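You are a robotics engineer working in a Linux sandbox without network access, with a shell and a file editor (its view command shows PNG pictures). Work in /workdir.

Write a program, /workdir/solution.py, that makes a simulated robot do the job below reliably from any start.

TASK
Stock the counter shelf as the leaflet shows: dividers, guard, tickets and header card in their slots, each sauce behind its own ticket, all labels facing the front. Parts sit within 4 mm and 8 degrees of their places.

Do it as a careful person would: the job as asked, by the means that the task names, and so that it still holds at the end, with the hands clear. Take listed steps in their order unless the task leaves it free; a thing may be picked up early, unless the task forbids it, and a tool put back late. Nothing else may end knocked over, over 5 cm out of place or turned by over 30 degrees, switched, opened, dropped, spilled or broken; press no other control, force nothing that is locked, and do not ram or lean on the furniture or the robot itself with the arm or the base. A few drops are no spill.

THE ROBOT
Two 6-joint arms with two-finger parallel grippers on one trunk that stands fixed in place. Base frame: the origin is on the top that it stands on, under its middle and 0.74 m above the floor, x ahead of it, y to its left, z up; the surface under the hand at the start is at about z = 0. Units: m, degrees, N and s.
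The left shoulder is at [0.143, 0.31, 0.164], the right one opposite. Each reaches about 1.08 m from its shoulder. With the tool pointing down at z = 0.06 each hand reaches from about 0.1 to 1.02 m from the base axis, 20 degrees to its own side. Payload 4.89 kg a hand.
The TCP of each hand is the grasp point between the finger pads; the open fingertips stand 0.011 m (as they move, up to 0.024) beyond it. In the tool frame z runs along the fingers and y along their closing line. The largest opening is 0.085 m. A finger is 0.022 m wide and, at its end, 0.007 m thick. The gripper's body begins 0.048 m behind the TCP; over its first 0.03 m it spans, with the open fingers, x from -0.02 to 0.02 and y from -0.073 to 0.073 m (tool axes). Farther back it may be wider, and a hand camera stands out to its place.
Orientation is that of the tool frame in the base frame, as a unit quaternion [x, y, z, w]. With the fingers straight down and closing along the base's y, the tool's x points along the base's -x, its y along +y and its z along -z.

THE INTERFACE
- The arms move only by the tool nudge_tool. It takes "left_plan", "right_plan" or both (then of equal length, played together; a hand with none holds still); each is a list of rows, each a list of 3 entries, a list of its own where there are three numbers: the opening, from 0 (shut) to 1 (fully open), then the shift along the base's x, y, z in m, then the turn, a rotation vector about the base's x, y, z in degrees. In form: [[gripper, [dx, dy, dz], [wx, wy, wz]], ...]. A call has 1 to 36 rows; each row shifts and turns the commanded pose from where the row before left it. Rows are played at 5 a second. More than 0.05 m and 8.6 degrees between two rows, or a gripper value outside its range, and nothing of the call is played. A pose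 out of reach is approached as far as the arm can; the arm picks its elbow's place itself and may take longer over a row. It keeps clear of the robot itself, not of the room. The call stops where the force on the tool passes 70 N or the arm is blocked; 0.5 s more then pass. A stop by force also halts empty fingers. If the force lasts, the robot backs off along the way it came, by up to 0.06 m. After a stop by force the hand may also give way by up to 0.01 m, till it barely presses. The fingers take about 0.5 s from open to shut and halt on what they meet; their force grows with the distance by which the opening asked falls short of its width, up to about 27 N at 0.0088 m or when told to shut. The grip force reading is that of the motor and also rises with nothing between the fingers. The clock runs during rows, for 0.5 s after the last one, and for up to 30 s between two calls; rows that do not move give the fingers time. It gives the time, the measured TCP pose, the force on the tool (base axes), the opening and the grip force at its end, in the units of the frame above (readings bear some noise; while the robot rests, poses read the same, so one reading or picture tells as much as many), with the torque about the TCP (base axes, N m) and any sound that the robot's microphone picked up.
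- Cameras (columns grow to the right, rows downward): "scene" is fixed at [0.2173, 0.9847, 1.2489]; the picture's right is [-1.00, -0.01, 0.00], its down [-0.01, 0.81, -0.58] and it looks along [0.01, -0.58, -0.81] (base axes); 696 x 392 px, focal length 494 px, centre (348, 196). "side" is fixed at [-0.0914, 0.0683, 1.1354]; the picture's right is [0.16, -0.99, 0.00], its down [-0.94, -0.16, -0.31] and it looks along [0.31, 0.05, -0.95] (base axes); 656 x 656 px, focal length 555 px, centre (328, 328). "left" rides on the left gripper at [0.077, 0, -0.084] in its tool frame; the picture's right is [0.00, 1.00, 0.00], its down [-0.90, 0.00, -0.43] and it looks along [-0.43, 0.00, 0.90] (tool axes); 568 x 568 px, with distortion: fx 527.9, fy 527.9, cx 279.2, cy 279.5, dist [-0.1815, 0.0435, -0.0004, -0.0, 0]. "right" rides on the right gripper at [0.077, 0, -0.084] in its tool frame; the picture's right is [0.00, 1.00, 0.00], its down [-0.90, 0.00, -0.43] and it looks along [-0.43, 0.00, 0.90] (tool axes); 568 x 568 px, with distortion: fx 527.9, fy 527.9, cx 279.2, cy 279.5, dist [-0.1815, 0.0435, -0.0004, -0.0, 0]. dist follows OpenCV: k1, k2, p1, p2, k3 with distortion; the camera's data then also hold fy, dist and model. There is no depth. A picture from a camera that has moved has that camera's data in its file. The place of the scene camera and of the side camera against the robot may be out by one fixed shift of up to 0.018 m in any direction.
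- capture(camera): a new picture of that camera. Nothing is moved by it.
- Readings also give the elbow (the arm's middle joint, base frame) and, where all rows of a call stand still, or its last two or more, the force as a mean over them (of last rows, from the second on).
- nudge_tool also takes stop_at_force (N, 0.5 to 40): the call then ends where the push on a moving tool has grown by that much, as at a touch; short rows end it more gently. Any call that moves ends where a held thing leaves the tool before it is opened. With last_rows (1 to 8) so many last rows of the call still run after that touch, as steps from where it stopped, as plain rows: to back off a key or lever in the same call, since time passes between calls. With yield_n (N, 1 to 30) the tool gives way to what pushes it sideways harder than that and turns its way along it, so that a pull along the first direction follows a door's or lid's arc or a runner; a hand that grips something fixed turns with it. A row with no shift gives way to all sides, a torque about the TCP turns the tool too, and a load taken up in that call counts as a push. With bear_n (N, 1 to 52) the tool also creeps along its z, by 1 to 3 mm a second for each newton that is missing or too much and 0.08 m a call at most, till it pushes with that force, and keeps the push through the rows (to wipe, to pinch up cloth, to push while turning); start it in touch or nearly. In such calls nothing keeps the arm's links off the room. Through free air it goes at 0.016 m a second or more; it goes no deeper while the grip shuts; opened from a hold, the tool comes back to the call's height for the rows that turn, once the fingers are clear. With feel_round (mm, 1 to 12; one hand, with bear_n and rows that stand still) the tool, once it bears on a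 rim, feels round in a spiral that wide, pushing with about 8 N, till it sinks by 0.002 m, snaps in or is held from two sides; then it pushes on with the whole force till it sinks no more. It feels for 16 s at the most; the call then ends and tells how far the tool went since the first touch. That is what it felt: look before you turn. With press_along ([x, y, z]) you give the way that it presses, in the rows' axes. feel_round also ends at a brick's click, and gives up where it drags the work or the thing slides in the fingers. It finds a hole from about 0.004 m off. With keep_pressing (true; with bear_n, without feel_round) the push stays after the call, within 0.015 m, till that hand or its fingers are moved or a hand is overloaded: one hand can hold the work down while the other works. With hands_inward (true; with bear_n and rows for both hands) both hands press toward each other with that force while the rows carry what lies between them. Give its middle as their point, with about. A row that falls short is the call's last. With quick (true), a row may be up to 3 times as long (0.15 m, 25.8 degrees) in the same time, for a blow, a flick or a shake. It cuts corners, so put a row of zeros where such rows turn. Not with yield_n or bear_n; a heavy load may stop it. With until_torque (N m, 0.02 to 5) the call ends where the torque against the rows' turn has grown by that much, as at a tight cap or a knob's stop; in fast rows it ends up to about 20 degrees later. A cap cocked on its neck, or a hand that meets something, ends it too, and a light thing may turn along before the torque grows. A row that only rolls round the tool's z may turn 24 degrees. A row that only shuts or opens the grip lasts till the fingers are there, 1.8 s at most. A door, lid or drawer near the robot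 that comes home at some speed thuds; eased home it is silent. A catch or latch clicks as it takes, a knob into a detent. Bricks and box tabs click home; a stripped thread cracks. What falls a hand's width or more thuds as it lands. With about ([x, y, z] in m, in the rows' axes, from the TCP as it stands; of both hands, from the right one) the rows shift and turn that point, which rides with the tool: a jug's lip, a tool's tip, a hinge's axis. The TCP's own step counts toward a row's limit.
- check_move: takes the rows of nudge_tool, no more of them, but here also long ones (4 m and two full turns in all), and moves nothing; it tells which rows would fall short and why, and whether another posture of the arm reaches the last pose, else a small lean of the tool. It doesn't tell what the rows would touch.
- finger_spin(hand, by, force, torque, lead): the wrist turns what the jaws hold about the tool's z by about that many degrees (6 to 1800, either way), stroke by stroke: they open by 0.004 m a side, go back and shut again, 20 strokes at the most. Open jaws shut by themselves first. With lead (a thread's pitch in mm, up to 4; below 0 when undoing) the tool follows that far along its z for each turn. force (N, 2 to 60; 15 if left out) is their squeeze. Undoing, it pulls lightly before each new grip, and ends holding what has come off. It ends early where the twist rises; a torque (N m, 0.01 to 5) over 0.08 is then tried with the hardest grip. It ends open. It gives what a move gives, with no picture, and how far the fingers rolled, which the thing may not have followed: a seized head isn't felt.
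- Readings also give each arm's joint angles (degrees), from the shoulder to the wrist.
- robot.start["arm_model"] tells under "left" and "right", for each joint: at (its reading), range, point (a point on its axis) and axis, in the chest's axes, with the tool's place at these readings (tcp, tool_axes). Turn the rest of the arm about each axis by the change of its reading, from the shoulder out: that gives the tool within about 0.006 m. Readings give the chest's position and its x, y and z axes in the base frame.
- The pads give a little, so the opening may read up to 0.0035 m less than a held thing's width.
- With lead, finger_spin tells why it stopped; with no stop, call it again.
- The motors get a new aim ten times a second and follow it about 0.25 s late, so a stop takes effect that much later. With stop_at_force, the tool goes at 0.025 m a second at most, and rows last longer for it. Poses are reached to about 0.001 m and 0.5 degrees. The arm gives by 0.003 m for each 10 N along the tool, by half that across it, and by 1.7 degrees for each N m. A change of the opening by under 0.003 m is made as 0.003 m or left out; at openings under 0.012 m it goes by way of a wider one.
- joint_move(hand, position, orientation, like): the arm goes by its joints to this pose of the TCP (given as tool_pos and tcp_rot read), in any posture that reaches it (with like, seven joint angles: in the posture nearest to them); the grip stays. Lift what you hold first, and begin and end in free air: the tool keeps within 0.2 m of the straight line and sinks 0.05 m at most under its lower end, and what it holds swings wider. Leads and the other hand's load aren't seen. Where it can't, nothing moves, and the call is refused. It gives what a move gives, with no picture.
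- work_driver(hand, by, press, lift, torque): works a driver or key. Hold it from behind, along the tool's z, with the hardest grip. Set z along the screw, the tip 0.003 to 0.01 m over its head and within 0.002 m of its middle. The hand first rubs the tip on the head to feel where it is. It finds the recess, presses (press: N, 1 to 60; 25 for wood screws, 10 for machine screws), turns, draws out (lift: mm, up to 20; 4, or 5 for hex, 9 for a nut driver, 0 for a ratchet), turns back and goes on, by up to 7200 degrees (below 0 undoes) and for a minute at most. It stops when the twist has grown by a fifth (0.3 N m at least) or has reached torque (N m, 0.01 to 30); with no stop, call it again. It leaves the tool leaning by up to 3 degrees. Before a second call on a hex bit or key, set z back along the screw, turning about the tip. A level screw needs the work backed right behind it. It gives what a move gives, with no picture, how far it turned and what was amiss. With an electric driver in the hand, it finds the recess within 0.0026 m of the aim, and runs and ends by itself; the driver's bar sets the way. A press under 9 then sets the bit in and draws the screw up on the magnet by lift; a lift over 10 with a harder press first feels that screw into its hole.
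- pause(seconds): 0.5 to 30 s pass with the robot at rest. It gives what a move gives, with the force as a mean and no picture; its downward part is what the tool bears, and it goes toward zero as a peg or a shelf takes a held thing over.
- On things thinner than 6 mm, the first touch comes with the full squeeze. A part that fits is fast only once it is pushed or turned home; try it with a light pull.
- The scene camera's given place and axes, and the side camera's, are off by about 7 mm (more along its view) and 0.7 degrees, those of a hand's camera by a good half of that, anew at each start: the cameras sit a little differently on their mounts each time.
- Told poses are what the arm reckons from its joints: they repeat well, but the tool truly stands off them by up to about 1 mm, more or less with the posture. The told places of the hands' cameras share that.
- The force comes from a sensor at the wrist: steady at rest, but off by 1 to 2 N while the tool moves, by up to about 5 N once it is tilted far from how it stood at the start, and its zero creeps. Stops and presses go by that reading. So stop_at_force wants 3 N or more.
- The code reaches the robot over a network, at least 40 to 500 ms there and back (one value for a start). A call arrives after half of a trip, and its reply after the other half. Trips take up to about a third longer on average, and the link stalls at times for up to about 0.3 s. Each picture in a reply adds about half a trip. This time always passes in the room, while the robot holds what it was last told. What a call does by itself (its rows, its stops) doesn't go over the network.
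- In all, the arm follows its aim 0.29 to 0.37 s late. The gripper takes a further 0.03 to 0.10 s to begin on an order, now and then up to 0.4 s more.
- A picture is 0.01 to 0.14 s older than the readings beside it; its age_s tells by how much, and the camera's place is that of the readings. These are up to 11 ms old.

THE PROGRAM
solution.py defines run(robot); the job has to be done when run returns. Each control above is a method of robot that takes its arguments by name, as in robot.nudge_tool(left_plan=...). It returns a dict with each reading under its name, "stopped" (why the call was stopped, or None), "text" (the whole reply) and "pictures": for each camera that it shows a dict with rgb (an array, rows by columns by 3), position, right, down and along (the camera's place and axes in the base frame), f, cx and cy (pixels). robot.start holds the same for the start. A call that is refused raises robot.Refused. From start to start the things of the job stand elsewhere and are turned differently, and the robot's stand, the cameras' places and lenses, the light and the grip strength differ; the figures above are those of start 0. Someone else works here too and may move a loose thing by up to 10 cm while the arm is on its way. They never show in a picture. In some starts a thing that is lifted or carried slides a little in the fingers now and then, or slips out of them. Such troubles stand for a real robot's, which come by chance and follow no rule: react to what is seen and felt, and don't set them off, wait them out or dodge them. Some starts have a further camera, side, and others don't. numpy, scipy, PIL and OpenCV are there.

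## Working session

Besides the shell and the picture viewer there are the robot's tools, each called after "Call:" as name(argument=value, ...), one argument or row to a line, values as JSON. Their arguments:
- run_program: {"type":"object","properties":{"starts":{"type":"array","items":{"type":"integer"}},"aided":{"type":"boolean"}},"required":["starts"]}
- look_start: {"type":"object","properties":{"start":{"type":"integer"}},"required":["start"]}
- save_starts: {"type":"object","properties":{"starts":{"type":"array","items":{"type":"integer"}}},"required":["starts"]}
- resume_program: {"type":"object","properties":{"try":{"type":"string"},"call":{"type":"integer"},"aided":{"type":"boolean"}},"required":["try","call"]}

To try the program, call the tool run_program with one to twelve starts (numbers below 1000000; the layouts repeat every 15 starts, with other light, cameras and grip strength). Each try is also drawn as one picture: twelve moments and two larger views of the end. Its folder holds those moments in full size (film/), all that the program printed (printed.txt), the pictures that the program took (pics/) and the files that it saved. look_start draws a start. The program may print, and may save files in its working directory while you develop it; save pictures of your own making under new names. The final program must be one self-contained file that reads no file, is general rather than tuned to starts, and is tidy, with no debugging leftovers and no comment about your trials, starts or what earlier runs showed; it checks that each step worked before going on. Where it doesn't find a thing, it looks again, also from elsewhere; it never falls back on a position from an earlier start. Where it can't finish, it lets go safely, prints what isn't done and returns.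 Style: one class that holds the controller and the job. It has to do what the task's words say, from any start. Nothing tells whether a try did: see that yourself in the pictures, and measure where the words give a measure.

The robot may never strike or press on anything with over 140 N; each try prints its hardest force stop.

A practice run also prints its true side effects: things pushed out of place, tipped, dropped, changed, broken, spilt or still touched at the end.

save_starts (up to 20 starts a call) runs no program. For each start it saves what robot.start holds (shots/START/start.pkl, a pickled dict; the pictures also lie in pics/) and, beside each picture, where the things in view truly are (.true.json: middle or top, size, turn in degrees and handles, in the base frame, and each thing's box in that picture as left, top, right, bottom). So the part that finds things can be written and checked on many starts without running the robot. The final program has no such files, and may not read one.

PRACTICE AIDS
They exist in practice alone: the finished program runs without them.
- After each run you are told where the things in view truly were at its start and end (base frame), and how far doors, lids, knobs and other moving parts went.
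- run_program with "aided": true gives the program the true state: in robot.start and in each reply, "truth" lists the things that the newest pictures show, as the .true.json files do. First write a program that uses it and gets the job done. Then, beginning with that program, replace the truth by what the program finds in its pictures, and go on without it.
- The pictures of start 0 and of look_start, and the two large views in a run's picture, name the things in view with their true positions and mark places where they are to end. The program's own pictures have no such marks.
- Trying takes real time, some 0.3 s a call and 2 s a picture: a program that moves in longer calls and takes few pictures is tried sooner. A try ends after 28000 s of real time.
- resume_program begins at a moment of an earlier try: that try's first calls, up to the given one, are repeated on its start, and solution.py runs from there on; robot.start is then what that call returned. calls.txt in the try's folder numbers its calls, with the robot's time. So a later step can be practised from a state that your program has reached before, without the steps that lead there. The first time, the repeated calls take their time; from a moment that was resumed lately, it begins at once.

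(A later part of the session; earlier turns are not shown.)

```bash
cd /workdir; wc -l src/*; ls dev; cat src/00_head* src/10_geometry* src/20_robot*
```

```text
    8 src/00_head.py
   93 src/10_geometry.py
  141 src/20_robot.py
  311 src/30_things.py
  259 src/40_vision.py
   85 src/45_labels.py
   48 src/60_class.py
  152 src/62_plan.py
  101 src/63_move.py
  103 src/64_look.py
  165 src/65_survey.py
  190 src/70_carry.py
  145 src/80_job.py
    2 src/90_run.py
 1803 total
base.py
build.py
common.py
devview.py
ed.py
fitcol.py
fitcol2.py
fitmodel.py
geo.py
grips.py
hooks.py
hooks_fail.py
hooks_moved.py
ins.py
jar.py
kin.py
l1.png
l3.png
l4.png
lab2.py
lab3.py
labels.pkl
labset.pkl
labset.py
lg.py
m0.png
m1.png
m2.png
m3.png
m_scene.png
m_side.png
mock.py
model0.pkl
mont.py
moved.py
o0.png
o1.png
o10.png
o11.png
o12.png
o13.png
o14.png
o15.png
o16.png
o17.png
o18.png
o19.png
o2.png
o20.png
o21.png
o22.png
o23.png
o3.png
o4.png
o5.png
o6.png
o7.png
o8.png
o9.png
offline.py
ortho.py
pairs.py
plane.py
probe.py
probe2.py
seg.py
show.py
sights.py
tk.pkl
tk.py
tk2.py
w0.pkl
w1.pkl
w10.pkl
w11.pkl
w12.pkl
w13.pkl
w14.pkl
w2.pkl
w3.pkl
w4.pkl
w5.pkl
w6.pkl
w7.pkl
w8.pkl
w9.pkl
x1.py
x2.py
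x3.py
x4.py
"""Stock the counter shelf: dividers, guard, header card, price tickets and eight sauces."""
from functools import lru_cache
from itertools import islice, permutations, product
from types import SimpleNamespace

import cv2
import numpy as np
from scipy.spatial.transform import Rotation
# ---------------------------------------------------------------- geometry (mm, degrees)

UP = np.array([0.0, 0.0, 1.0])


def unit(v):
    return v / np.maximum(np.sqrt(dot(v, v)), 1e-9)[..., None]


def dot(a, b):
    return np.einsum('...i,...i->...', a, b)


def wrap(angle):
    return (angle + 180.0) % 360.0 - 180.0


def shift(x=0.0, y=0.0, z=0.0):
    pose = np.eye(4)
    pose[:3, 3] = x, y, z
    return pose


def turn(x=0.0, y=0.0, z=0.0):
    pose = np.eye(4)
    pose[:3, :3] = Rotation.from_rotvec([x, y, z], degrees=True).as_matrix()
    return pose


def stand(x, y, yaw, z=0.0):
    return shift(x, y, z) @ turn(z=yaw)


def twist(v):
    return shift(*v[:3]) @ turn(*v[3:])


def untwist(pose):
    return np.r_[pose[:3, 3], Rotation.from_matrix(pose[:3, :3]).as_rotvec(degrees=True)]


def invert(pose):
    return np.linalg.inv(pose)


def apply(pose, points):
    return np.asarray(points, float) @ pose[:3, :3].T + pose[:3, 3]


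def yaw_of(pose):
    return np.degrees(np.arctan2(pose[1, 0] - pose[0, 1], pose[0, 0] + pose[1, 1]))


def tilt_of(pose):
    return np.degrees(np.arccos(np.clip(pose[2, 2], -1, 1)))


def step_between(a, b):
    """Shift and rotation vector, both in base axes, that lead from pose a to pose b."""
    return b[:3, 3] - a[:3, 3], Rotation.from_matrix(b[:3, :3] @ a[:3, :3].T).as_rotvec(degrees=True)


def line(a, b, step=5.0, angle=3.0):
    """Poses along the straight way from a (left out) to b."""
    move, spin = step_between(a, b)
    count = int(max(np.linalg.norm(move) / step, np.linalg.norm(spin) / angle)) + 1
    share = np.arange(1, count + 1)[:, None] / count
    poses = np.tile(np.eye(4), (count, 1, 1))
    poses[:, :3, :3] = Rotation.from_rotvec(share * spin, degrees=True).as_matrix() @ a[:3, :3]
    poses[:, :3, 3] = a[:3, 3] + share * move
    return poses


def box(x0, x1, y0, y1, z0, z1):
    return np.sort(np.array([[x0, y0, z0], [x1, y1, z1]], float), axis=0)


def box_distance(points, boxes):
    """Signed distance of points (..., 3) from the nearest of some boxes (n, 2, 3)."""
    flat = np.ascontiguousarray(np.reshape(points, (-1, 3)).T)[:, None]
    low, high = np.ascontiguousarray(boxes.transpose(1, 2, 0))[..., None]
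    over = np.maximum(low - flat, flat - high)
    return (np.sqrt((np.maximum(over, 0) ** 2).sum(0)) + np.minimum(over.max(0), 0)).min(0).reshape(points.shape[:-1])


def segment_distance(points, a, b):
    way = b - a
    off = points - a
    off = off - np.clip(dot(off, way) / np.maximum(dot(way, way), 1e-9), 0, 1)[..., None] * way
    return np.sqrt(dot(off, off))


DOWN = turn(y=180)
# ---------------------------------------------------------------- the robot's build

HANDS = ('left', 'right')
OTHER = {'left': 'right', 'right': 'left'}
SIDE = {'left': -1.0, 'right': 1.0}
SHOULDER = {'left': np.array([60.0, 420.0, 164.0]), 'right': np.array([60.0, -420.0, 164.0])}
FOOT, UPPER_ARM, FOREARM, OFFSET, WRIST, TOOL = 101.0, 425.0, 392.0, 134.0, 100.0, 242.0
JOINT_LOW = np.array([-166.0, -90.0, 14.0, -55.0, 20.0, -171.0])
JOINT_HIGH = np.array([166.0, 105.0, 157.5, 250.0, 160.0, 171.0])
HIGH = np.array([-12.0, 72.0])
PARKED = np.array([100.0, -15.0, 40.0, 25.0, 90.0, 0.0])
FULL_OPENING = 85.2
CAMERA_SLANT = 25.4
CAMERA = shift(77, 0, -84) @ turn(y=-CAMERA_SLANT)
MAST = [((0, 0, 40), (0, 0, 41), 52), ((-13, 0, 102), (-250, 0, 1020), 32), ((-112, -10, 850), (-100, 20, 1140), 55)]


def joints_for(hand, poses):
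    """Joint angles (..., 6) for tool poses; not a number where the arm does not reach."""
    side, along = SIDE[hand], poses[..., :3, 2]
    wrist = poses[..., :3, 3] - TOOL * along - SHOULDER[hand]
    with np.errstate(invalid='ignore', divide='ignore'):
        skew = np.arcsin(OFFSET / np.hypot(wrist[..., 0], wrist[..., 1]))
        heading = np.arctan2(wrist[..., 1], wrist[..., 0]) - side * skew
        out = np.stack([np.cos(heading), np.sin(heading), 0 * heading], -1)
        across = side * np.cross(UP, out)
        link = unit(side * np.cross(along, across))
        end = wrist - WRIST * link
        reach, rise = dot(end, out), end[..., 2]
        elbow = np.arccos((reach ** 2 + rise ** 2 - UPPER_ARM ** 2 - FOREARM ** 2) / (2 * UPPER_ARM * FOREARM))
        lean = np.arctan2(reach, rise) - np.arctan2(FOREARM * np.sin(elbow), UPPER_ARM + FOREARM * np.cos(elbow))
        pitch = lean + elbow + np.arctan2(link[..., 2], dot(link, out))
        sway = np.arccos(np.clip(dot(along, across), -1, 1))
        roll = side * np.arctan2(dot(poses[..., :3, 1], link), -dot(poses[..., :3, 0], link))
    angles = np.degrees(np.stack([side * heading, lean, elbow, pitch, sway, roll], -1))
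    angles[..., 0] = wrap(angles[..., 0])
    return angles


def skeleton(hand, joints):
    """Elbow, wrist, the arm's sideways direction and the tool pose for joint angles (..., 6)."""
    side = SIDE[hand]
    heading, lean, elbow, pitch, sway, roll = np.moveaxis(np.radians(joints), -1, 0)[..., None]
    out = np.concatenate([np.cos(heading), side * np.sin(heading), 0 * heading], -1)
    across = side * np.cross(UP, out)
    upper, fore, link = (np.sin(a) * out + np.cos(a) * UP
                         for a in (lean, lean + elbow, lean + elbow - pitch + np.pi / 2))
    along = np.cos(sway) * across + np.sin(sway) * side * np.cross(across, link)
    ahead = -np.cos(roll) * link - side * np.sin(roll) * np.cross(along, link)
    middle = SHOULDER[hand] + UPPER_ARM * upper
    wrist = middle + FOREARM * fore
    poses = np.zeros(out.shape[:-1] + (4, 4))
    poses[..., :3, :] = np.stack([ahead, np.cross(along, ahead), along,
                                  wrist + OFFSET * across + WRIST * link + TOOL * along], -1)
    poses[..., 3, 3] = 1
    return middle, wrist, across, poses


def arm_capsules(hand, joints):
    """Ends and radius of foot, shoulder, upper arm, forearm, wrist links and gripper body."""
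    middle, wrist, across, poses = skeleton(hand, joints)
    shoulder = SHOULDER[hand] + 0 * middle
    tip, along = poses[..., :3, 3], poses[..., :3, 2]
    return [(shoulder - 130 * UP, shoulder - 129 * UP, FOOT),
            (shoulder, shoulder + 31 * across, 81),
            (shoulder + 136 * across, shoulder + 137 * across, 87),
            (shoulder + 138 * across, middle + 130 * across, 62),
            (middle, wrist, 68),
            (wrist, wrist + OFFSET * across, 56),
            (wrist + OFFSET * across, tip - TOOL * along, 49),
            (tip - TOOL * along, tip - 136 * along, 39)]


def tip_depth(opening):
    """How far the fingertips stand beyond the tool's point."""
    return np.sqrt(57.5 ** 2 - (opening / 2 - 5.7) ** 2) - 33.0


@lru_cache(maxsize=None)
def hand_spheres(opening):
    """Spheres (x, y, z, radius) in the tool frame that stand for fingers, palm and camera."""
    half, tip, share = opening / 2, tip_depth(opening), opening / FULL_OPENING
    knuckle = np.array([half + 25, tip - 51])
    crank = np.array([57 + 5 * share, -65 - 23 * share])
    finger = [(half + 3.5, tip - 3.5, 3.5, 8)] + [(half + 6.5, tip - back, 6.5, 5.5) for back in (12, 22, 33)]
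    finger += [(half + 8, tip - 45, 7, 12), (half + 17, tip - 47, 6, 7)]
    finger += [(*(knuckle + t * (crank - knuckle)), 6.5, 8) for t in (0, 0.33, 0.67, 1)]
    spheres = [(sx * x, sy * y, z, r) for y, z, r, x in finger for sx in (-1, 1) for sy in (-1, 1)]
    spheres += [(0, y, -72, 22) for y in (-12, 12)] + [(0, y, -88, 22) for y in (-24, 24)]
    spheres += [(x, y, -112, 14) for x, y in ((24, 0), (17, 19), (17, -19), (-17, 19), (-17, -19))]
    spheres += [(-44, y, z, 13) for y in (-7, 7) for z in (-94, -113)]
    spheres += [(80, 0, -100, 19), (54, 0, -114, 9)]
    return np.array(spheres, float)


def arm_spheres(hand, joints):
    """Spheres (..., 33, 4) along an arm: 4 for its base, 17 for the long links, then the wrist."""
    spheres = [np.concatenate([a + share * (b - a), np.full(a.shape[:-1] + (1,), radius)], -1)
               for (a, b, radius), count in zip(arm_capsules(hand, joints), (1, 2, 1, 9, 8, 4, 3, 5))
               for share in np.linspace(0, 1, count)]
    return np.stack(spheres, -2)


def carry(poses, spheres):
    """Spheres of the tool frame, for each of some tool poses, in the base frame."""
    centres = spheres[:, :3] @ np.swapaxes(poses[..., :3, :3], -1, -2) + poses[..., None, :3, 3]
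    return np.concatenate([centres, np.broadcast_to(spheres[:, 3:], centres.shape[:-1] + (1,))], -1)


def raised(joints, share):
    """The posture that lies this share of the way up to the high one, with the tool turned the same."""
    lean, elbow = share * (HIGH - joints[1:3])
    return joints + [0, lean, elbow, lean + elbow, 0, 0]


def joint_line(a, b, step=2.5):
    return np.linspace(a, b, int(np.abs(b - a).max() / step) + 2)[1:]


def gaze(target, yaw, slant, distance):
    """The tool pose whose camera looks at a point along a yaw, so far off the vertical."""
    eye = shift(*target) @ turn(z=yaw) @ turn(y=-slant) @ DOWN @ shift(z=-distance)
    return eye @ invert(CAMERA)


def paced(hand, joints):
    """Tool poses, one a row, along a way of postures; the pace eases at each of its bends."""
    joints = joints[np.r_[True, np.abs(np.diff(joints, axis=0)).max(1) > 1e-6]]
    steps, poses = np.diff(joints, axis=0), skeleton(hand, joints)[3]
    spins = np.einsum('nij,nij->n', poses[1:, :3, :3], poses[:-1, :3, :3])
    effort = np.max([np.linalg.norm(np.diff(poses[:, :3, 3], axis=0), axis=1) / 38, np.abs(steps).max(1, initial=0) / 6,
                     np.degrees(np.arccos(np.clip((spins - 1) / 2, -1, 1))) / 7], 0)
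    spent = np.r_[0, np.cumsum(effort)]
    bends = np.flatnonzero(dot(unit(steps[1:]), unit(steps[:-1])) < 0.9) + 1
    marks = spent[np.r_[0, bends, -1]]
    times = []
    for begin, end in zip(marks, marks[1:]):
        count = int(end - begin) + 4
        pace = np.minimum(np.minimum(np.arange(count), np.arange(count)[::-1]) * 0.4 + 0.2, 1)
        times.extend(begin + (end - begin) * np.cumsum(pace) / pace.sum())
    return skeleton(hand, np.transpose([np.interp(times, spent, column) for column in joints.T]))[3]
```

```bash
cd /workdir; cat src/30_things* src/60_class* src/62_plan*
```

```text
# ---------------------------------------------------------------- the things of the job
# Every thing has its origin in the middle of its foot. Plates, jars and the leaflet show their
# front toward their own -y; the shelf's x runs from its front to its back.

LANES = (114.0, 38.0, -38.0, -114.0)
SHELF_INSIDE = 152.0
SHELF = np.array(
    [box(-71.2, 66.3, -152, 152, 0, 50), box(-77.6, -71.2, -152, 152, 0, 60), box(66.3, 78.2, -156, 156, 0, 150.3),
     box(-107.2, -77.6, -156, 156, 0, 8), box(-101.3, -97.3, -156, 156, 8, 28),
     box(66.3, 70.4, -105.6, 105.6, 150.3, 166), box(74.3, 78.2, -105.6, 105.6, 150.3, 166)]
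    + [box(x, x + 7.5, max(y - 36, -152) if y > -100 else -152, y + 36 if y < 100 else 152, 50, 60)
       for x in (-66.6, 58.7) for y in LANES]
    + [box(-107.2, -101.3, max(y - 8.6, -156), min(y + 8.6, 156), 8, 28) for y in (-152, -76, 0, 76, 152)]
    + [part for s in (-1, 1) for part in (box(-77.6, 66.3, s * 152, s * 156, 0, 100.3),
                                          box(70.4, 74.3, s * 101.4, s * 105.6, 150.3, 166),
                                          box(-11, 11, s * 156, s * 178, 0, 3))])
HOLDERS = ([('divider', 45, y, 0, 40) for y in (99, 147, 195)] + [('guard', 0, 0, 0, 100), ('header', 0, 45, 0, 68)]
           + [('ticket', x, y, -90, 21) for y in (105, 183) for x in (-135, -73.5)])
RACK = np.array(
    [box(-153, 153, -22, 217, 0, 8)]
    + [box(x + s * 1.5, x + s * 5.5, y - half, y + half, 8, 18) if yaw else
       box(x - half, x + half, y + s * 2, y + s * 6, 8, 18) for _, x, y, yaw, half in HOLDERS for s in (-1, 1)])
TRAY = np.array([box(-122, 122, -122, 122, 0, 4)]
                + [part for s in (-1, 1) for part in (box(-122, 122, s * 119, s * 122, 4, 30),
                                                      box(s * 119, s * 122, -119, 119, 4, 30))])
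LEAFLET = np.array([box(-210, 210, 0, 3, 3, 300)])
LEAFLET_LEAN = turn(x=-30)
LEAFLET_DRAWINGS = [[(81, 99), (187, 99), (187, 35), (81, 35), (81, 99)],
                    [(-61, 34), (41, 19), (60, 38), (61, 92)], [(-41, 107), (-24, 127), (42, 116)],
                    [(-194, 176), (-92, 160), (-73, 184), (-74, 233), (-175, 247)]]
LEAFLET_LANES = [[(x, 0, z) for z in (62, 82)] for x in (95, 121.3, 147.7, 174)]
# Round the shelf, the arms keep out of the room behind the counter and off the tops beside it.
BEYOND = np.array([box(405, 2000, -2000, 2000, 0, 2000), box(-2000, 2000, 600, 2000, 0, 290),
                   box(-2000, 2000, -600, -2000, 0, 290)])
FIXTURES = {'shelf': SHELF, 'rack': RACK, 'tray': TRAY, 'leaflet': LEAFLET}
# What each is sought by: its parts, the turns to try, and the share of its edges that must match.
SOUGHT = {'shelf': ([('shelf', np.eye(4))], np.arange(-20, 21, 2), 0.6),
          'rack': ([('rack', np.eye(4))] + [(kind, stand(x, y, yaw, 8)) for kind, x, y, yaw, _ in HOLDERS],
                   np.arange(-44, 45, 2), 0.38),
          'tray': ([('tray', np.eye(4))], np.arange(-44, 45, 2), 0.33),
          'leaflet': ([('leaflet', LEAFLET_LEAN)], np.arange(-120, -59, 2), 0.52)}

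# Length, thickness, height and radius of the upper corners.
PLATES = {'divider': (131, 3, 48, 7), 'guard': (302, 3, 27, 7), 'header': (200, 3, 75, 0.1), 'ticket': (56, 1.6, 40, 0.1)}
# Outline as (height, radius) from the foot up, and the heights of the rings that show as edges.
SQUAT = ([(0, 22), (4, 25.9), (54, 25.9), (61, 22.7), (63.8, 22.7), (63.9, 25.1), (79, 25.1), (80, 24.3)], (7.7, 49.5, 64, 79.5))
JARS = {'peanut': SQUAT, 'sesame': SQUAT,
        'hot pot': ([(0, 22), (4, 25.6), (69, 25.6), (76, 22), (79.6, 22), (79.7, 24.6), (95, 24.6), (96, 23.8)],
                    (7.9, 65.4, 79.8, 95.3)),
        'oyster': ([(0, 21.6), (23, 21.6), (25, 20.3), (50, 27), (100, 27), (107, 24.7), (117.3, 20.5), (118, 19.5)],
                   (11.5, 19.6, 50, 100.3, 117.3))}
SAUCES = tuple(JARS)
# Labels as patches, one over the other: from and to which angle off the front, foot, top, colour.
LABELS = {'peanut': [(0, 360, 7, 48, (110, 58, 25)), (119, 241, 10, 45, (225, 210, 170)), (123, 176, 12, 43, (195, 182, 148)),
                     (189, 230, 27, 40, (135, 128, 105)), (-25, 25, 41, 46, (150, 100, 70)), (-38, 38, 28, 40, (170, 130, 98)),
                     (-44, 44, 22, 25, (140, 88, 58)), (-60, 60, 7, 17, (150, 110, 58))],
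          'sesame': [(0, 360, 7, 48, (65, 125, 95)), (119, 241, 10, 45, (215, 195, 155)), (123, 176, 21, 43, (185, 168, 135)),
                     (189, 230, 27, 40, (135, 125, 105)), (-24, 24, 42, 46, (130, 165, 130)), (-40, 40, 28, 40, (160, 180, 145)),
                     (-46, 46, 21, 25, (110, 150, 120)), (-14, 14, 9, 16, (185, 185, 140)),
                     (52, 67, 7, 48, (100, 125, 90)), (-67, -52, 7, 48, (100, 125, 90))],
          'hot pot': [(0, 360, 7, 65, (220, 200, 160)), (123, 177, 15, 57, (185, 168, 135)), (191, 233, 35, 54, (135, 120, 100)),
                      (-24, 24, 56, 61, (185, 168, 135)), (-40, 40, 40, 49, (160, 147, 118)), (-45, 45, 28, 32, (190, 173, 138)),
                      (-60, 60, 7, 16, (55, 68, 75)), (0, 60, 7, 20, (55, 68, 75)),
                      (-21, 21, 15, 21, (180, 110, 55)), (-14, 14, 10, 15, (180, 110, 55))],
          'oyster': [(0, 360, 49, 99, (210, 190, 145)), (-118, 118, 49, 61, (45, 70, 100)), (123, 176, 55, 93, (180, 165, 128)),
                     (189, 227, 73, 90, (125, 115, 90)), (-24, 24, 91, 96, (180, 165, 125)), (-29, 29, 76, 88, (130, 122, 108)),
                     (-45, 45, 67, 71, (175, 158, 122)), (-18, 18, 53, 62, (170, 155, 125))]}
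# Patches of a ticket (x, z): its yellow ground, its band, and the top and the body of its little picture.
TICKET_PATCHES = [((-26, -12, -11, 26), range(3, 23, 2)), ((-26, -24.5, -23, -21.5, 21.5, 23, 24.5, 26), (29, 31, 33, 35, 37)),
                  ((-21, -19, -17), (18, 19, 20)), ((-21, -19, -17), (8, 9, 10))]
# The colours of the last three on each sauce's ticket, as logarithms against the ground.
TICKET_COLOURS = {'peanut': [(-0.45, -0.77, -0.08), (-0.05, -0.04, 0.73), (-0.42, -0.72, -0.04)],
                  'sesame': [(-0.94, -0.47, 0.39), (-0.83, -0.45, 0.36), (-0.84, -0.3, 0.52)],
                  'hot pot': [(-0.35, -0.92, -0.15), (-0.27, -0.77, -0.06), (0.04, 0.06, 0.9)],
                  'oyster': [(-1.1, -0.82, 0.48), (-0.06, -0.05, 0.76), (-0.94, -0.93, 0.02)]}

# How far below its top the fingertips reach on a plate, or the pads bear on a jar.
GRIP_DEPTH = {'divider': 26, 'guard': 13.5, 'header': 32, 'ticket': 12, 'peanut': 8, 'sesame': 8, 'hot pot': 8, 'oyster': 20}
GRIP_OFFSETS = {'divider': (0, -15, 15, -30, 30), 'guard': (0, -20, 20, -38, 38), 'header': (0, -25, 25, -50, 50),
                'ticket': (0, -8, 8, -16, 16)}
# How far above its place a thing is clear of every rim round it.
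RIM = {'divider': 10, 'guard': 50, 'header': 16, 'ticket': 20, **dict.fromkeys(SAUCES, 48)}
# How deep a plate sits in its slot.
SLOT = {'divider': 10, 'guard': 10, 'header': 16, 'ticket': 16}
# The steps of the leaflet. The guard waits for the header, which stands close by it in the rack.
STEPS = [('divider', 'header'), ('guard',), tuple(sauce + ' ticket' for sauce in SAUCES), SAUCES[::-1]]


def places_for(lanes):
    """The places in the shelf's frame, by the name of what belongs there, for sauces in these lanes."""
    places = {'divider': [stand(0, y, 0, 50) for y in (76, 0, -76)],
              'header': [stand(72.35, 0, -90, 150.3)], 'guard': [stand(-68.7, 0, -90, 50)]}
    for sauce, y in zip(lanes, LANES):
        places[sauce + ' ticket'] = [stand(-102.7, y, -90, 8)]
        places[sauce] = [stand(x, y, -90, 50) for x in (29, -29)]
    return places


def crease_samples(boxes):
    """Points and directions along those edges of a set of boxes that are real creases."""
    points, ways = [], []
    for (low, high), axis, a, b in product(boxes, range(3), (0, 1), (0, 1)):
        count = int(np.clip((high - low)[axis] / 6, 2, 30))
        share = np.roll(np.c_[(np.arange(count) + 0.5) / count, np.full(count, a), np.full(count, b)], axis, 1)
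        points.append(low + share * (high - low))
        ways.append(np.tile(np.eye(3)[axis], (count, 1)))
    points, ways = np.concatenate(points), np.concatenate(ways)
    filled = 0
    for a, b in product((-0.3, 0.3), repeat=2):
        probe = points + a * np.roll(ways, 1, 1) + b * np.roll(ways, 2, 1)
        filled = filled + ((box_distance(probe, boxes) < 0) | (probe[:, 2] < 0))
    crease = filled % 2 == 1
    points, first = np.unique(points[crease].round(2), axis=0, return_index=True)
    return points, ways[crease][first]


def stroke_samples(strokes):
    """Points and directions along lines drawn on the plane y = 0."""
    points, ways = [], []
    for stroke in strokes:
        corners = np.insert(np.array(stroke, float), 1, 0, 1)
        for a, b in zip(corners, corners[1:]):
            inner = np.linspace(a, b, int(np.linalg.norm(b - a) / 4) + 3)[1:-1]
            points.append(inner)
            ways.append(np.tile(unit(b - a), (len(inner), 1)))
    return np.concatenate(points), np.concatenate(ways)


@lru_cache(maxsize=None)
def fixture_samples(kind):
    if kind == 'leaflet':
        return stroke_samples(LEAFLET_DRAWINGS + [[(-210, 3), (210, 3), (210, 300), (-210, 300), (-210, 3)]])
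    return crease_samples(FIXTURES[kind])


@lru_cache(maxsize=None)
def plate_rim(kind):
    """Points round a plate's middle plane, and the outward directions there."""
    length, _, height, radius = PLATES[kind]
    corners = [(length / 2 - radius, height - radius, radius), (radius - length / 2, height - radius, radius),
               (0.1 - length / 2, 0.1, 0.1), (length / 2 - 0.1, 0.1, 0.1)]
    rim = []
    for quarter, (x, z, r) in enumerate(corners):
        for angle in np.radians(90 * quarter + np.linspace(0, 90, 7)):
            out = np.array([np.cos(angle), 0, np.sin(angle)])
            rim.append(np.r_[np.array([x, 0, z]) + r * out, out, r > 1])
        x, z, r = corners[(quarter + 1) % 4]
        start, end = rim[-1][:3], np.array([x, 0, z]) + r * out
        count = int(np.clip(np.linalg.norm(end - start) / 2.5, 10, 24))
        rim += [np.r_[point, out, 1] for point in np.linspace(start, end, count + 2)[1:-1]]
    rim = np.array(rim)
    return rim[:, :3], rim[:, 3:6], rim[:, 6] > 0


def plate_samples(kind, eye):
    half = PLATES[kind][1] / 2
    rim, out, smooth = plate_rim(kind)
    along = np.cross([0, 1, 0], out)
    facing = dot(eye - rim, out) > 0
    points, ways = [], []
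    for side in (-half, half):
        shown = smooth & (facing | (eye[1] * np.sign(side) > half))
        points.append(rim[shown] + [0, side, 0])
        ways.append(along[shown])
    for end in rim[facing != np.roll(facing, 1)]:
        points.append(end + np.outer([-0.4, -0.2, 0, 0.2, 0.4], [0, half, 0]))
        ways.append(np.tile([0.0, 1.0, 0.0], (5, 1)))
    return np.concatenate(points), np.concatenate(ways)


def jar_samples(kind, eye):
    outline, rings = JARS[kind]
    heights, radii = np.transpose(outline)
    angle = np.radians(np.arange(0, 360, 7.5))
    out = np.c_[np.cos(angle), np.sin(angle), 0 * angle]
    points, ways = [], []
    for height in rings:
        ring = np.interp(height, heights, radii) * out + height * UP
        facing = dot(unit(eye - ring), out) > 0.1
        top = height == rings[-1] and eye[2] > height
        points.append(ring[facing | top])
        ways.append(np.cross(UP, out)[facing | top])
    for (z0, r0), (z1, r1) in zip(outline, outline[1:]):
        slope = (r1 - r0) / (z1 - z0)
        for z in np.arange(z0 + 2, z1 - 1, 3.0):
            radius = r0 + slope * (z - z0)
            cosine = (radius + slope * (eye[2] - z)) / max(np.hypot(*eye[:2]), 1e-6)
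            if abs(cosine) < 0.9:
                angle = np.arctan2(eye[1], eye[0]) + np.array([-1, 1]) * np.arccos(cosine)
                side = np.c_[np.cos(angle), np.sin(angle), 0 * angle]
                points.append(radius * side + z * UP)
                ways.append(unit(slope * side + UP))
    return np.concatenate(points), np.concatenate(ways)


def edge_samples(kind, eye):
    """Points and directions of a thing's edges, as far as they face an eye given in its own frame."""
    if kind in PLATES:
        return plate_samples(kind, eye)
    if kind in JARS:
        return jar_samples(kind, eye)
    points, ways = fixture_samples(kind)
    shown = ~hides(kind, points, eye)
    return points[shown], ways[shown]


def size_of(kind):
    """Length, thickness and height of a plate or jar."""
    if kind in PLATES:
        return np.array(PLATES[kind][:3], float)
    height, radius = np.max(JARS[kind][0], axis=0)
    return np.array([2 * radius, 2 * radius, height])


def boxes_of(kind):
    if kind in FIXTURES:
        return FIXTURES[kind]
    length, thickness, height = size_of(kind)
    return box(-length / 2, length / 2, -thickness / 2, thickness / 2, 0, height)[None]


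@lru_cache(maxsize=None)
def bounds_of(kind):
    """Middle and radius of a ball round a thing."""
    low, high = boxes_of(kind).min((0, 1)), boxes_of(kind).max((0, 1))
    return (low + high) / 2, np.linalg.norm(high - low) / 2


def hides(kind, points, eye, grow=-0.2):
    """Which of the points the thing hides from the eye; all in the thing's frame."""
    way = eye - points
    way = np.where(np.abs(way) < 1e-9, 1e-9, way)
    boxes = boxes_of(kind)
    enter, leave = 0.0, 1.0
    for k in range(3):
        a, b = ((boxes[:, end, k, None] + more - points[:, k]) / way[:, k] for end, more in ((0, -grow), (1, grow)))
        enter, leave = np.maximum(enter, np.minimum(a, b)), np.minimum(leave, np.maximum(a, b))
    if kind in JARS:
        flat, level = points[:, :2], way[:, :2]
        nearest = flat + np.clip(-dot(flat, level) / dot(level, level), enter[0], leave[0])[:, None] * level
        return (leave > enter)[0] & (dot(nearest, nearest) < (boxes[0, 1, 0] + grow) ** 2)
    return (leave > enter).any(0)


def distance_to(thing, points):
    """Signed distance of points in the base frame from a thing."""
    local = apply(invert(thing.pose), points)
    if thing.kind in JARS:
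        local = np.stack([np.hypot(local[..., 0], local[..., 1]), 0 * local[..., 0], local[..., 2]], -1)
    return box_distance(local, boxes_of(thing.kind))


@lru_cache(maxsize=None)
def thing_spheres(kind):
    """Spheres that fill a jar, or that line a plate's rim."""
    length, thickness, height = size_of(kind)
    if kind in JARS:
        foot = [(21 * np.cos(a), 21 * np.sin(a), 4, 4) for a in np.arange(10) * np.pi / 5]
        return np.array(foot + [(0, 0, z, length / 2) for z in np.linspace(length / 2, height - length / 2, 4)])
    rim = [(x, 0, z) for x in np.linspace(-length / 2, length / 2, int(length / 14) + 1) for z in (0, height)]
    rim += [(x, 0, z) for x in (-length / 2, length / 2) for z in np.linspace(0, height, 5)[1:-1]]
    return np.c_[rim, np.full(len(rim), thickness / 2)]


def grasps_of(kind):
    """Tool poses in a thing's frame that hold it well, and how much each is to be avoided."""
    if kind == 'rack':
        grasps = [stand(x, y, yaw, 10.5) @ shift(x=share * (half - 14)) @ turn(z=flip) @ DOWN @ shift(z=-tip_depth(12))
                  for _, x, y, yaw, half in HOLDERS[:5] for share in (-1, -0.5, 0, 0.5, 1) for flip in (0, 180)]
        return np.array(grasps), np.linalg.norm(np.array(grasps)[:, :3, 3] - bounds_of(kind)[0], axis=1) / 30
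    length, width, height = size_of(kind)
    grasps, costs = [], []
    if kind in PLATES:
        for offset, tilt, flip in product(GRIP_OFFSETS[kind], range(-45, 46, 9), (0, 180)):
            tip = height - GRIP_DEPTH[kind] + 11 * abs(np.sin(np.radians(tilt)))
            grasps.append(shift(offset, 0, tip) @ turn(y=tilt) @ turn(z=flip) @ DOWN @ shift(z=-tip_depth(width)))
            costs.append(abs(tilt) / 5 + 25 * abs(offset) / length)
    else:
        for yaw, tilt in product(range(0, 360, 10), (-30, -20, -10, 0, 10, 20, 30, 45)):
            middle = shift(z=height - GRIP_DEPTH[kind])
            grasps.append(middle @ turn(z=yaw) @ turn(y=tilt) @ DOWN @ shift(z=11 - tip_depth(width)))
            costs.append(abs(tilt) / 5)
    return np.array(grasps), np.array(costs)


def squared(grasp):
    """A grasp as it is once the pads have closed: the thing upright between them and in their middle."""
    across = unit(grasp[:3, 1] * [abs(grasp[0, 1]) > 0.05, 1, 0])
    along = unit(grasp[:3, 2] - dot(grasp[:3, 2], across) * across)
    square = np.eye(4)
    square[:3] = np.c_[np.cross(across, along), across, along, grasp[:3, 3] - dot(grasp[:3, 3], across) * across]
    return square


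def opening_for(kind):
    """The opening with which the fingers go round a thing."""
    return 14 if kind in PLATES else 25 if kind == 'rack' else round(size_of(kind)[1]) + 12


def new_thing(kind, pose):
    return SimpleNamespace(kind=kind, pose=pose, name=kind, source=None, done=False)


def stands_at(thing, pose):
    return np.linalg.norm((thing.pose - pose)[:3, 3]) < 22


def stands_on(fixture, thing):
    """Whether a plate or jar is within the outline of a fixture."""
    foot, corners = apply(invert(fixture.pose), thing.pose[:3, 3])[:2], boxes_of(fixture.kind)[..., :2]
    return thing.kind not in FIXTURES and (foot > corners.min((0, 1))).all() and (foot < corners.max((0, 1))).all()
# ---------------------------------------------------------------- the controller and the job

# Room in mm: what a thing in its slot seems to lack, what a hand needs at a grasp, and what it wants on the way.
SEATED, TIGHT, ROOMY = -3.0, 1.5, 22.0
# How far above its rim a thing is held while it is looked at, and how far it is taken to slide down in the fingers.
HOVER, SLIDE = 25, 11


def require(holds, trouble):
    if not holds:
        raise RuntimeError(trouble)


class Stocker:
    def __init__(self, robot):
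        self.robot = robot
        self.reply = robot.start
        self.aim = {hand: self.tool(hand) for hand in HANDS}
        self.grip = dict.fromkeys(HANDS, FULL_OPENING)
        self.mount = {hand: np.zeros(6) for hand in HANDS}
        self.load = dict.fromkeys(HANDS)
        self.last_way = dict.fromkeys(HANDS)
        self.things = []
        self.fixture = {}
        self.rack_home = None
        self.failures = []
        self.stalls = 0
        self.places = places_for(SAUCES)

    @property
    def shelf(self):
        return self.fixture.get('shelf')

    # ---- readings

    def tool(self, hand):
        pose = shift(*1000 * np.array(self.reply[hand + '_tool_pos']))
        pose[:3, :3] = Rotation.from_quat(self.reply[hand + '_tcp_rot']).as_matrix()
        return pose

    def joints(self, hand):
        return np.delete(self.reply[hand + '_joint angles'], 2)

    def opening(self, hand):
        return 1000 * self.reply[hand + '_opening']

    def force(self, hand):
        return np.array(self.reply[hand + '_contact_force'])
    # ---- planning

    def room(self, hand, joints, opening, load=None, skip=(), idle=None, high=False):
        """The least room, in mm, that an arm has in each of some postures (n, 6). load is a thing
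        and its grasp, skip are things to ignore, idle is the other arm's posture; with high, it
        counts as little room to be lower than the tallest loose thing, and the load hangs lower."""
        spare = np.minimum(joints - JOINT_LOW, JOINT_HIGH - joints).min(1)
        valid = spare > -4
        room = np.where(valid, np.maximum(TIGHT + 4 * spare, 0.5), -100)
        if not valid.any():
            return room
        joints, other = joints[valid], OTHER[hand]
        idle = self.joints(other) if idle is None else idle
        tool, held = hand_spheres(round(opening)), np.zeros((0, 4))
        if load:
            held, skip = carry(invert(load[1]), thing_spheres(load[0].kind)), (*skip, load[0])
        elbow, _, across, poses = skeleton(hand, joints)
        spheres = np.concatenate([arm_spheres(hand, joints), carry(poses, np.r_[tool, held])], 1)
        spheres[:, 33 + len(tool):, 2] -= SLIDE * high
        centres, radii = spheres[..., :3], spheres[..., 3]
        gaps = np.minimum(centres[..., 2] - radii, 160)
        if high:
            gaps = np.minimum(gaps, np.maximum(gaps - 115, 3 + gaps / 40))
        if self.shelf:
            gaps = np.minimum(gaps, box_distance(apply(invert(self.shelf.pose), centres), BEYOND) - radii)
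        gaps = np.minimum(gaps, 40)
        gaps[:, :13] = 40
        for thing in self.things:
            if not any(thing is skipped for skipped in skip):
                middle, extent = bounds_of(thing.kind)
                off = centres - apply(thing.pose, middle)
                near = dot(off, off) < (extent + radii + gaps) ** 2
                near[:, :3] = False
                gaps[near] = np.minimum(gaps[near], distance_to(thing, centres[near]) - radii[near])
        gaps[:, 3] *= 8
        gaps[:, 4:33] -= 3
        hanging = skeleton(other, idle)[3]
        fixed = arm_capsules(other, idle) + [(hanging[:3, 3], apply(hanging, [20, 0, -90]), 75)]
        fixed = MAST + fixed[:3] + [(a, b, radius + 12) for a, b, radius in fixed[3:]]
        own = [(a[:, None], b[:, None], radius) for a, b, radius in arm_capsules(hand, joints)]
        for first, (a, b, radius) in [(4, c) for c in fixed] + [(21, c) for c in own[:4]] + [(30, own[4])]:
            apart = segment_distance(centres[:, first:], np.array(a, float), np.array(b, float)) - radius
            apart[:, 33 + len(tool) - first:] += 18 if radius == FOOT else -6
            gaps[:, first:] = np.minimum(gaps[:, first:], 2 * (apart - radii[:, first:]) - 4)
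        # An upper arm that leans forward needs more room from the mast than its shape tells.
        flank = 0.15 * SHOULDER[hand] + 0.85 * elbow + 140 * across
        mast = segment_distance(flank, *np.array(MAST[1][:2], float)) - 130 + np.maximum(30 - joints[:, 1], 0)
        room[valid] = np.min([room[valid], gaps.min(1), np.maximum(2 * mast, 0.5)], 0)
        return room

    def way_up(self, hand, pose, **setting):
        """Postures straight up from a pose, as far as it takes to have room."""
        joints = joints_for(hand, np.array([shift(z=z) @ pose for z in range(0, 260, 12)]))
        room = self.room(hand, joints, high=True, **setting)
        bare = self.room(hand, joints, **{**setting, 'load': None, 'skip': setting['load'][:1]}) if setting['load'] else room
        blocked = (bare < min(bare[0], TIGHT) - 1) | (room < min(room[0], SEATED))
        count = np.argmax(np.r_[False, blocked[1:], True])
        return joints[:np.argmax(np.minimum(room[:count], ROOMY) - 0.02 * np.arange(count)) + 1]

    def detours(self, hand, a, b, **setting):
        """Lists of corner postures from one posture to another: ever higher ones, then ones to the side."""
        for share in (0, 0.12, 0.25, 0.5, 1):
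            yield a, raised(a, share), raised(b, share), b
        for share in (0.5, 1):
            top = raised(raised(a, share), share)
            yield a, top, np.r_[b[0], top[1:]], raised(b, share), b
        random = np.random.default_rng(0)
        aside = random.normal(size=(150, 6)) * [35, 15, 25, 20, 15, 30]
        aside[:, 3] += aside[:, 1] + aside[:, 2]
        aside[:, 3:5] *= [[1, 0]] if setting['load'] else 1
        corners = a + random.uniform(size=(150, 1)) * (b - a) + aside
        corners = corners[self.room(hand, corners, high=True, **setting) > ROOMY]
        for corner in sorted(corners, key=lambda c: np.abs(c - a)[:3].max() + np.abs(c - b)[:3].max())[:24]:
            yield a, corner, b

    def crossings(self, hand, a, b, **setting):
        """Ways of postures from one to another: the detours that have room, then the least cramped."""
        ends = self.room(hand, np.array([a, b]), high=True, **setting)
        if ends[1] < 0 or ends[0] < (0 if setting['load'] else SEATED):
            return
        cramped = []
        for corners in self.detours(hand, a, b, **setting):
            joints = np.concatenate([joint_line(*pair) for pair in zip(corners, corners[1:])])
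            room = self.room(hand, joints, high=True, **setting)
            gone = np.cumsum(np.abs(np.diff(np.r_[[a], joints], axis=0))[:, :3].max(1))
            lack = (np.minimum(np.minimum(ends[0] + gone, ends[1] + gone[-1] - gone) - 1, ROOMY - 4) - room).max()
            if room.min() > min(ends[0] - 1, TIGHT):
                if lack < 2:
                    yield joints
                elif lack < 14:
                    cramped.append((lack + len(joints) / 20, joints))
        yield from (joints for _, joints in sorted(cramped, key=lambda way: way[0]))

    def routes(self, hand, start, goal, **setting):
        """Ways of postures from one pose to another: straight up, across with room, straight down."""
        up, down = self.way_up(hand, start, **setting), self.way_up(hand, goal, **setting)[::-1]
        return (np.concatenate([up, across, down[1:]]) for across in self.crossings(hand, up[-1], down[0], **setting))

    def parking(self, hand):
        """The upright posture that is turned as far out of the way as the things round the foot allow."""
        swing = joint_line(np.r_[self.joints(hand)[0], PARKED[1:]], PARKED)
        housing = arm_spheres(hand, swing)[:, 3]
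        gaps = np.min([distance_to(thing, housing[:, :3]) - housing[:, 3] for thing in self.things], 0)
        free = np.argmax(np.r_[gaps < min(gaps[0], 1), True])
        return swing[max(free - 1 - 4 * (free < len(swing)), 0)]

    def grasp_room(self, hand, thing, pose, grasps):
        """The room that a hand has with each grasp of a thing at a pose, and just above it."""
        setting = dict(opening=opening_for(thing.kind), skip=(thing,), idle=self.parking(OTHER[hand]))
        joints = joints_for(hand, pose @ grasps)
        room = np.fmin(self.room(hand, joints, **setting), (JOINT_HIGH[5] - np.abs(joints[:, 5])) / 2)
        fits = room > TIGHT
        above = self.room(hand, joints_for(hand, shift(z=50) @ pose @ grasps[fits]), **setting)
        room[fits] = np.minimum(room[fits], above)
        return room

    def can_carry(self, hand, thing, grasp, goal):
        """Whether there are ways to a thing and on with it to a pose, and the robot accepts them."""
        setting = dict(opening=opening_for(thing.kind), idle=self.parking(OTHER[hand]))
        onward = next(self.routes(hand, thing.pose @ grasp, goal @ grasp, load=(thing, grasp), **setting), None)
        if onward is None or self.room(hand, onward, load=(thing, grasp), **setting).min() < SEATED:
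            return False
        toward = next(self.routes(hand, self.aim[hand], thing.pose @ grasp, load=None, skip=(thing,), **setting), None)
        if toward is None:
            return False
        self.park(OTHER[hand])
        return self.accepts(hand, [toward, onward], setting['opening'])

    def plan_carry(self, thing, goal):
        """The best hand and grasp to take a thing to a pose, or None. Grasps like those that failed are shunned."""
        grasps, costs = grasps_of(thing.kind)
        costs = np.tile(costs, (2, 1))

        def likeness(grasp):
            unlike = ((grasps - grasp)[:, :3] * [1, 1, 1, 0.02]) ** 2
            return np.exp(-4 * unlike.sum((1, 2))) + 0.5 * np.exp(-20 * unlike[..., 2].sum(1))

        for cost, hand in zip(costs, HANDS):
            room = self.grasp_room(hand, thing, goal, grasps)
            fits = room > TIGHT
            room[fits] = np.minimum(room[fits], self.grasp_room(hand, thing, thing.pose, grasps[fits]))
            cost += np.where(room > TIGHT, 30 / np.maximum(room, TIGHT), np.inf)
            cost += np.linalg.norm((thing.pose[:3, 3] - SHOULDER[hand])[:2]) / 200
            cost += sum(1.5 + 2 * likeness(failed.grasp) for failed in self.failures
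                        if failed.thing.name == thing.name and failed.hand == hand)
        for _ in range(min(np.isfinite(costs).sum(), 20)):
            side, best = np.unravel_index(costs.argmin(), costs.shape)
            if self.can_carry(HANDS[side], thing, grasps[best], goal):
                return SimpleNamespace(thing=thing, hand=HANDS[side], grasp=grasps[best], goal=goal)
            costs[side] += 2 * likeness(grasps[best])
            costs[side, best] = np.inf
        return None
```

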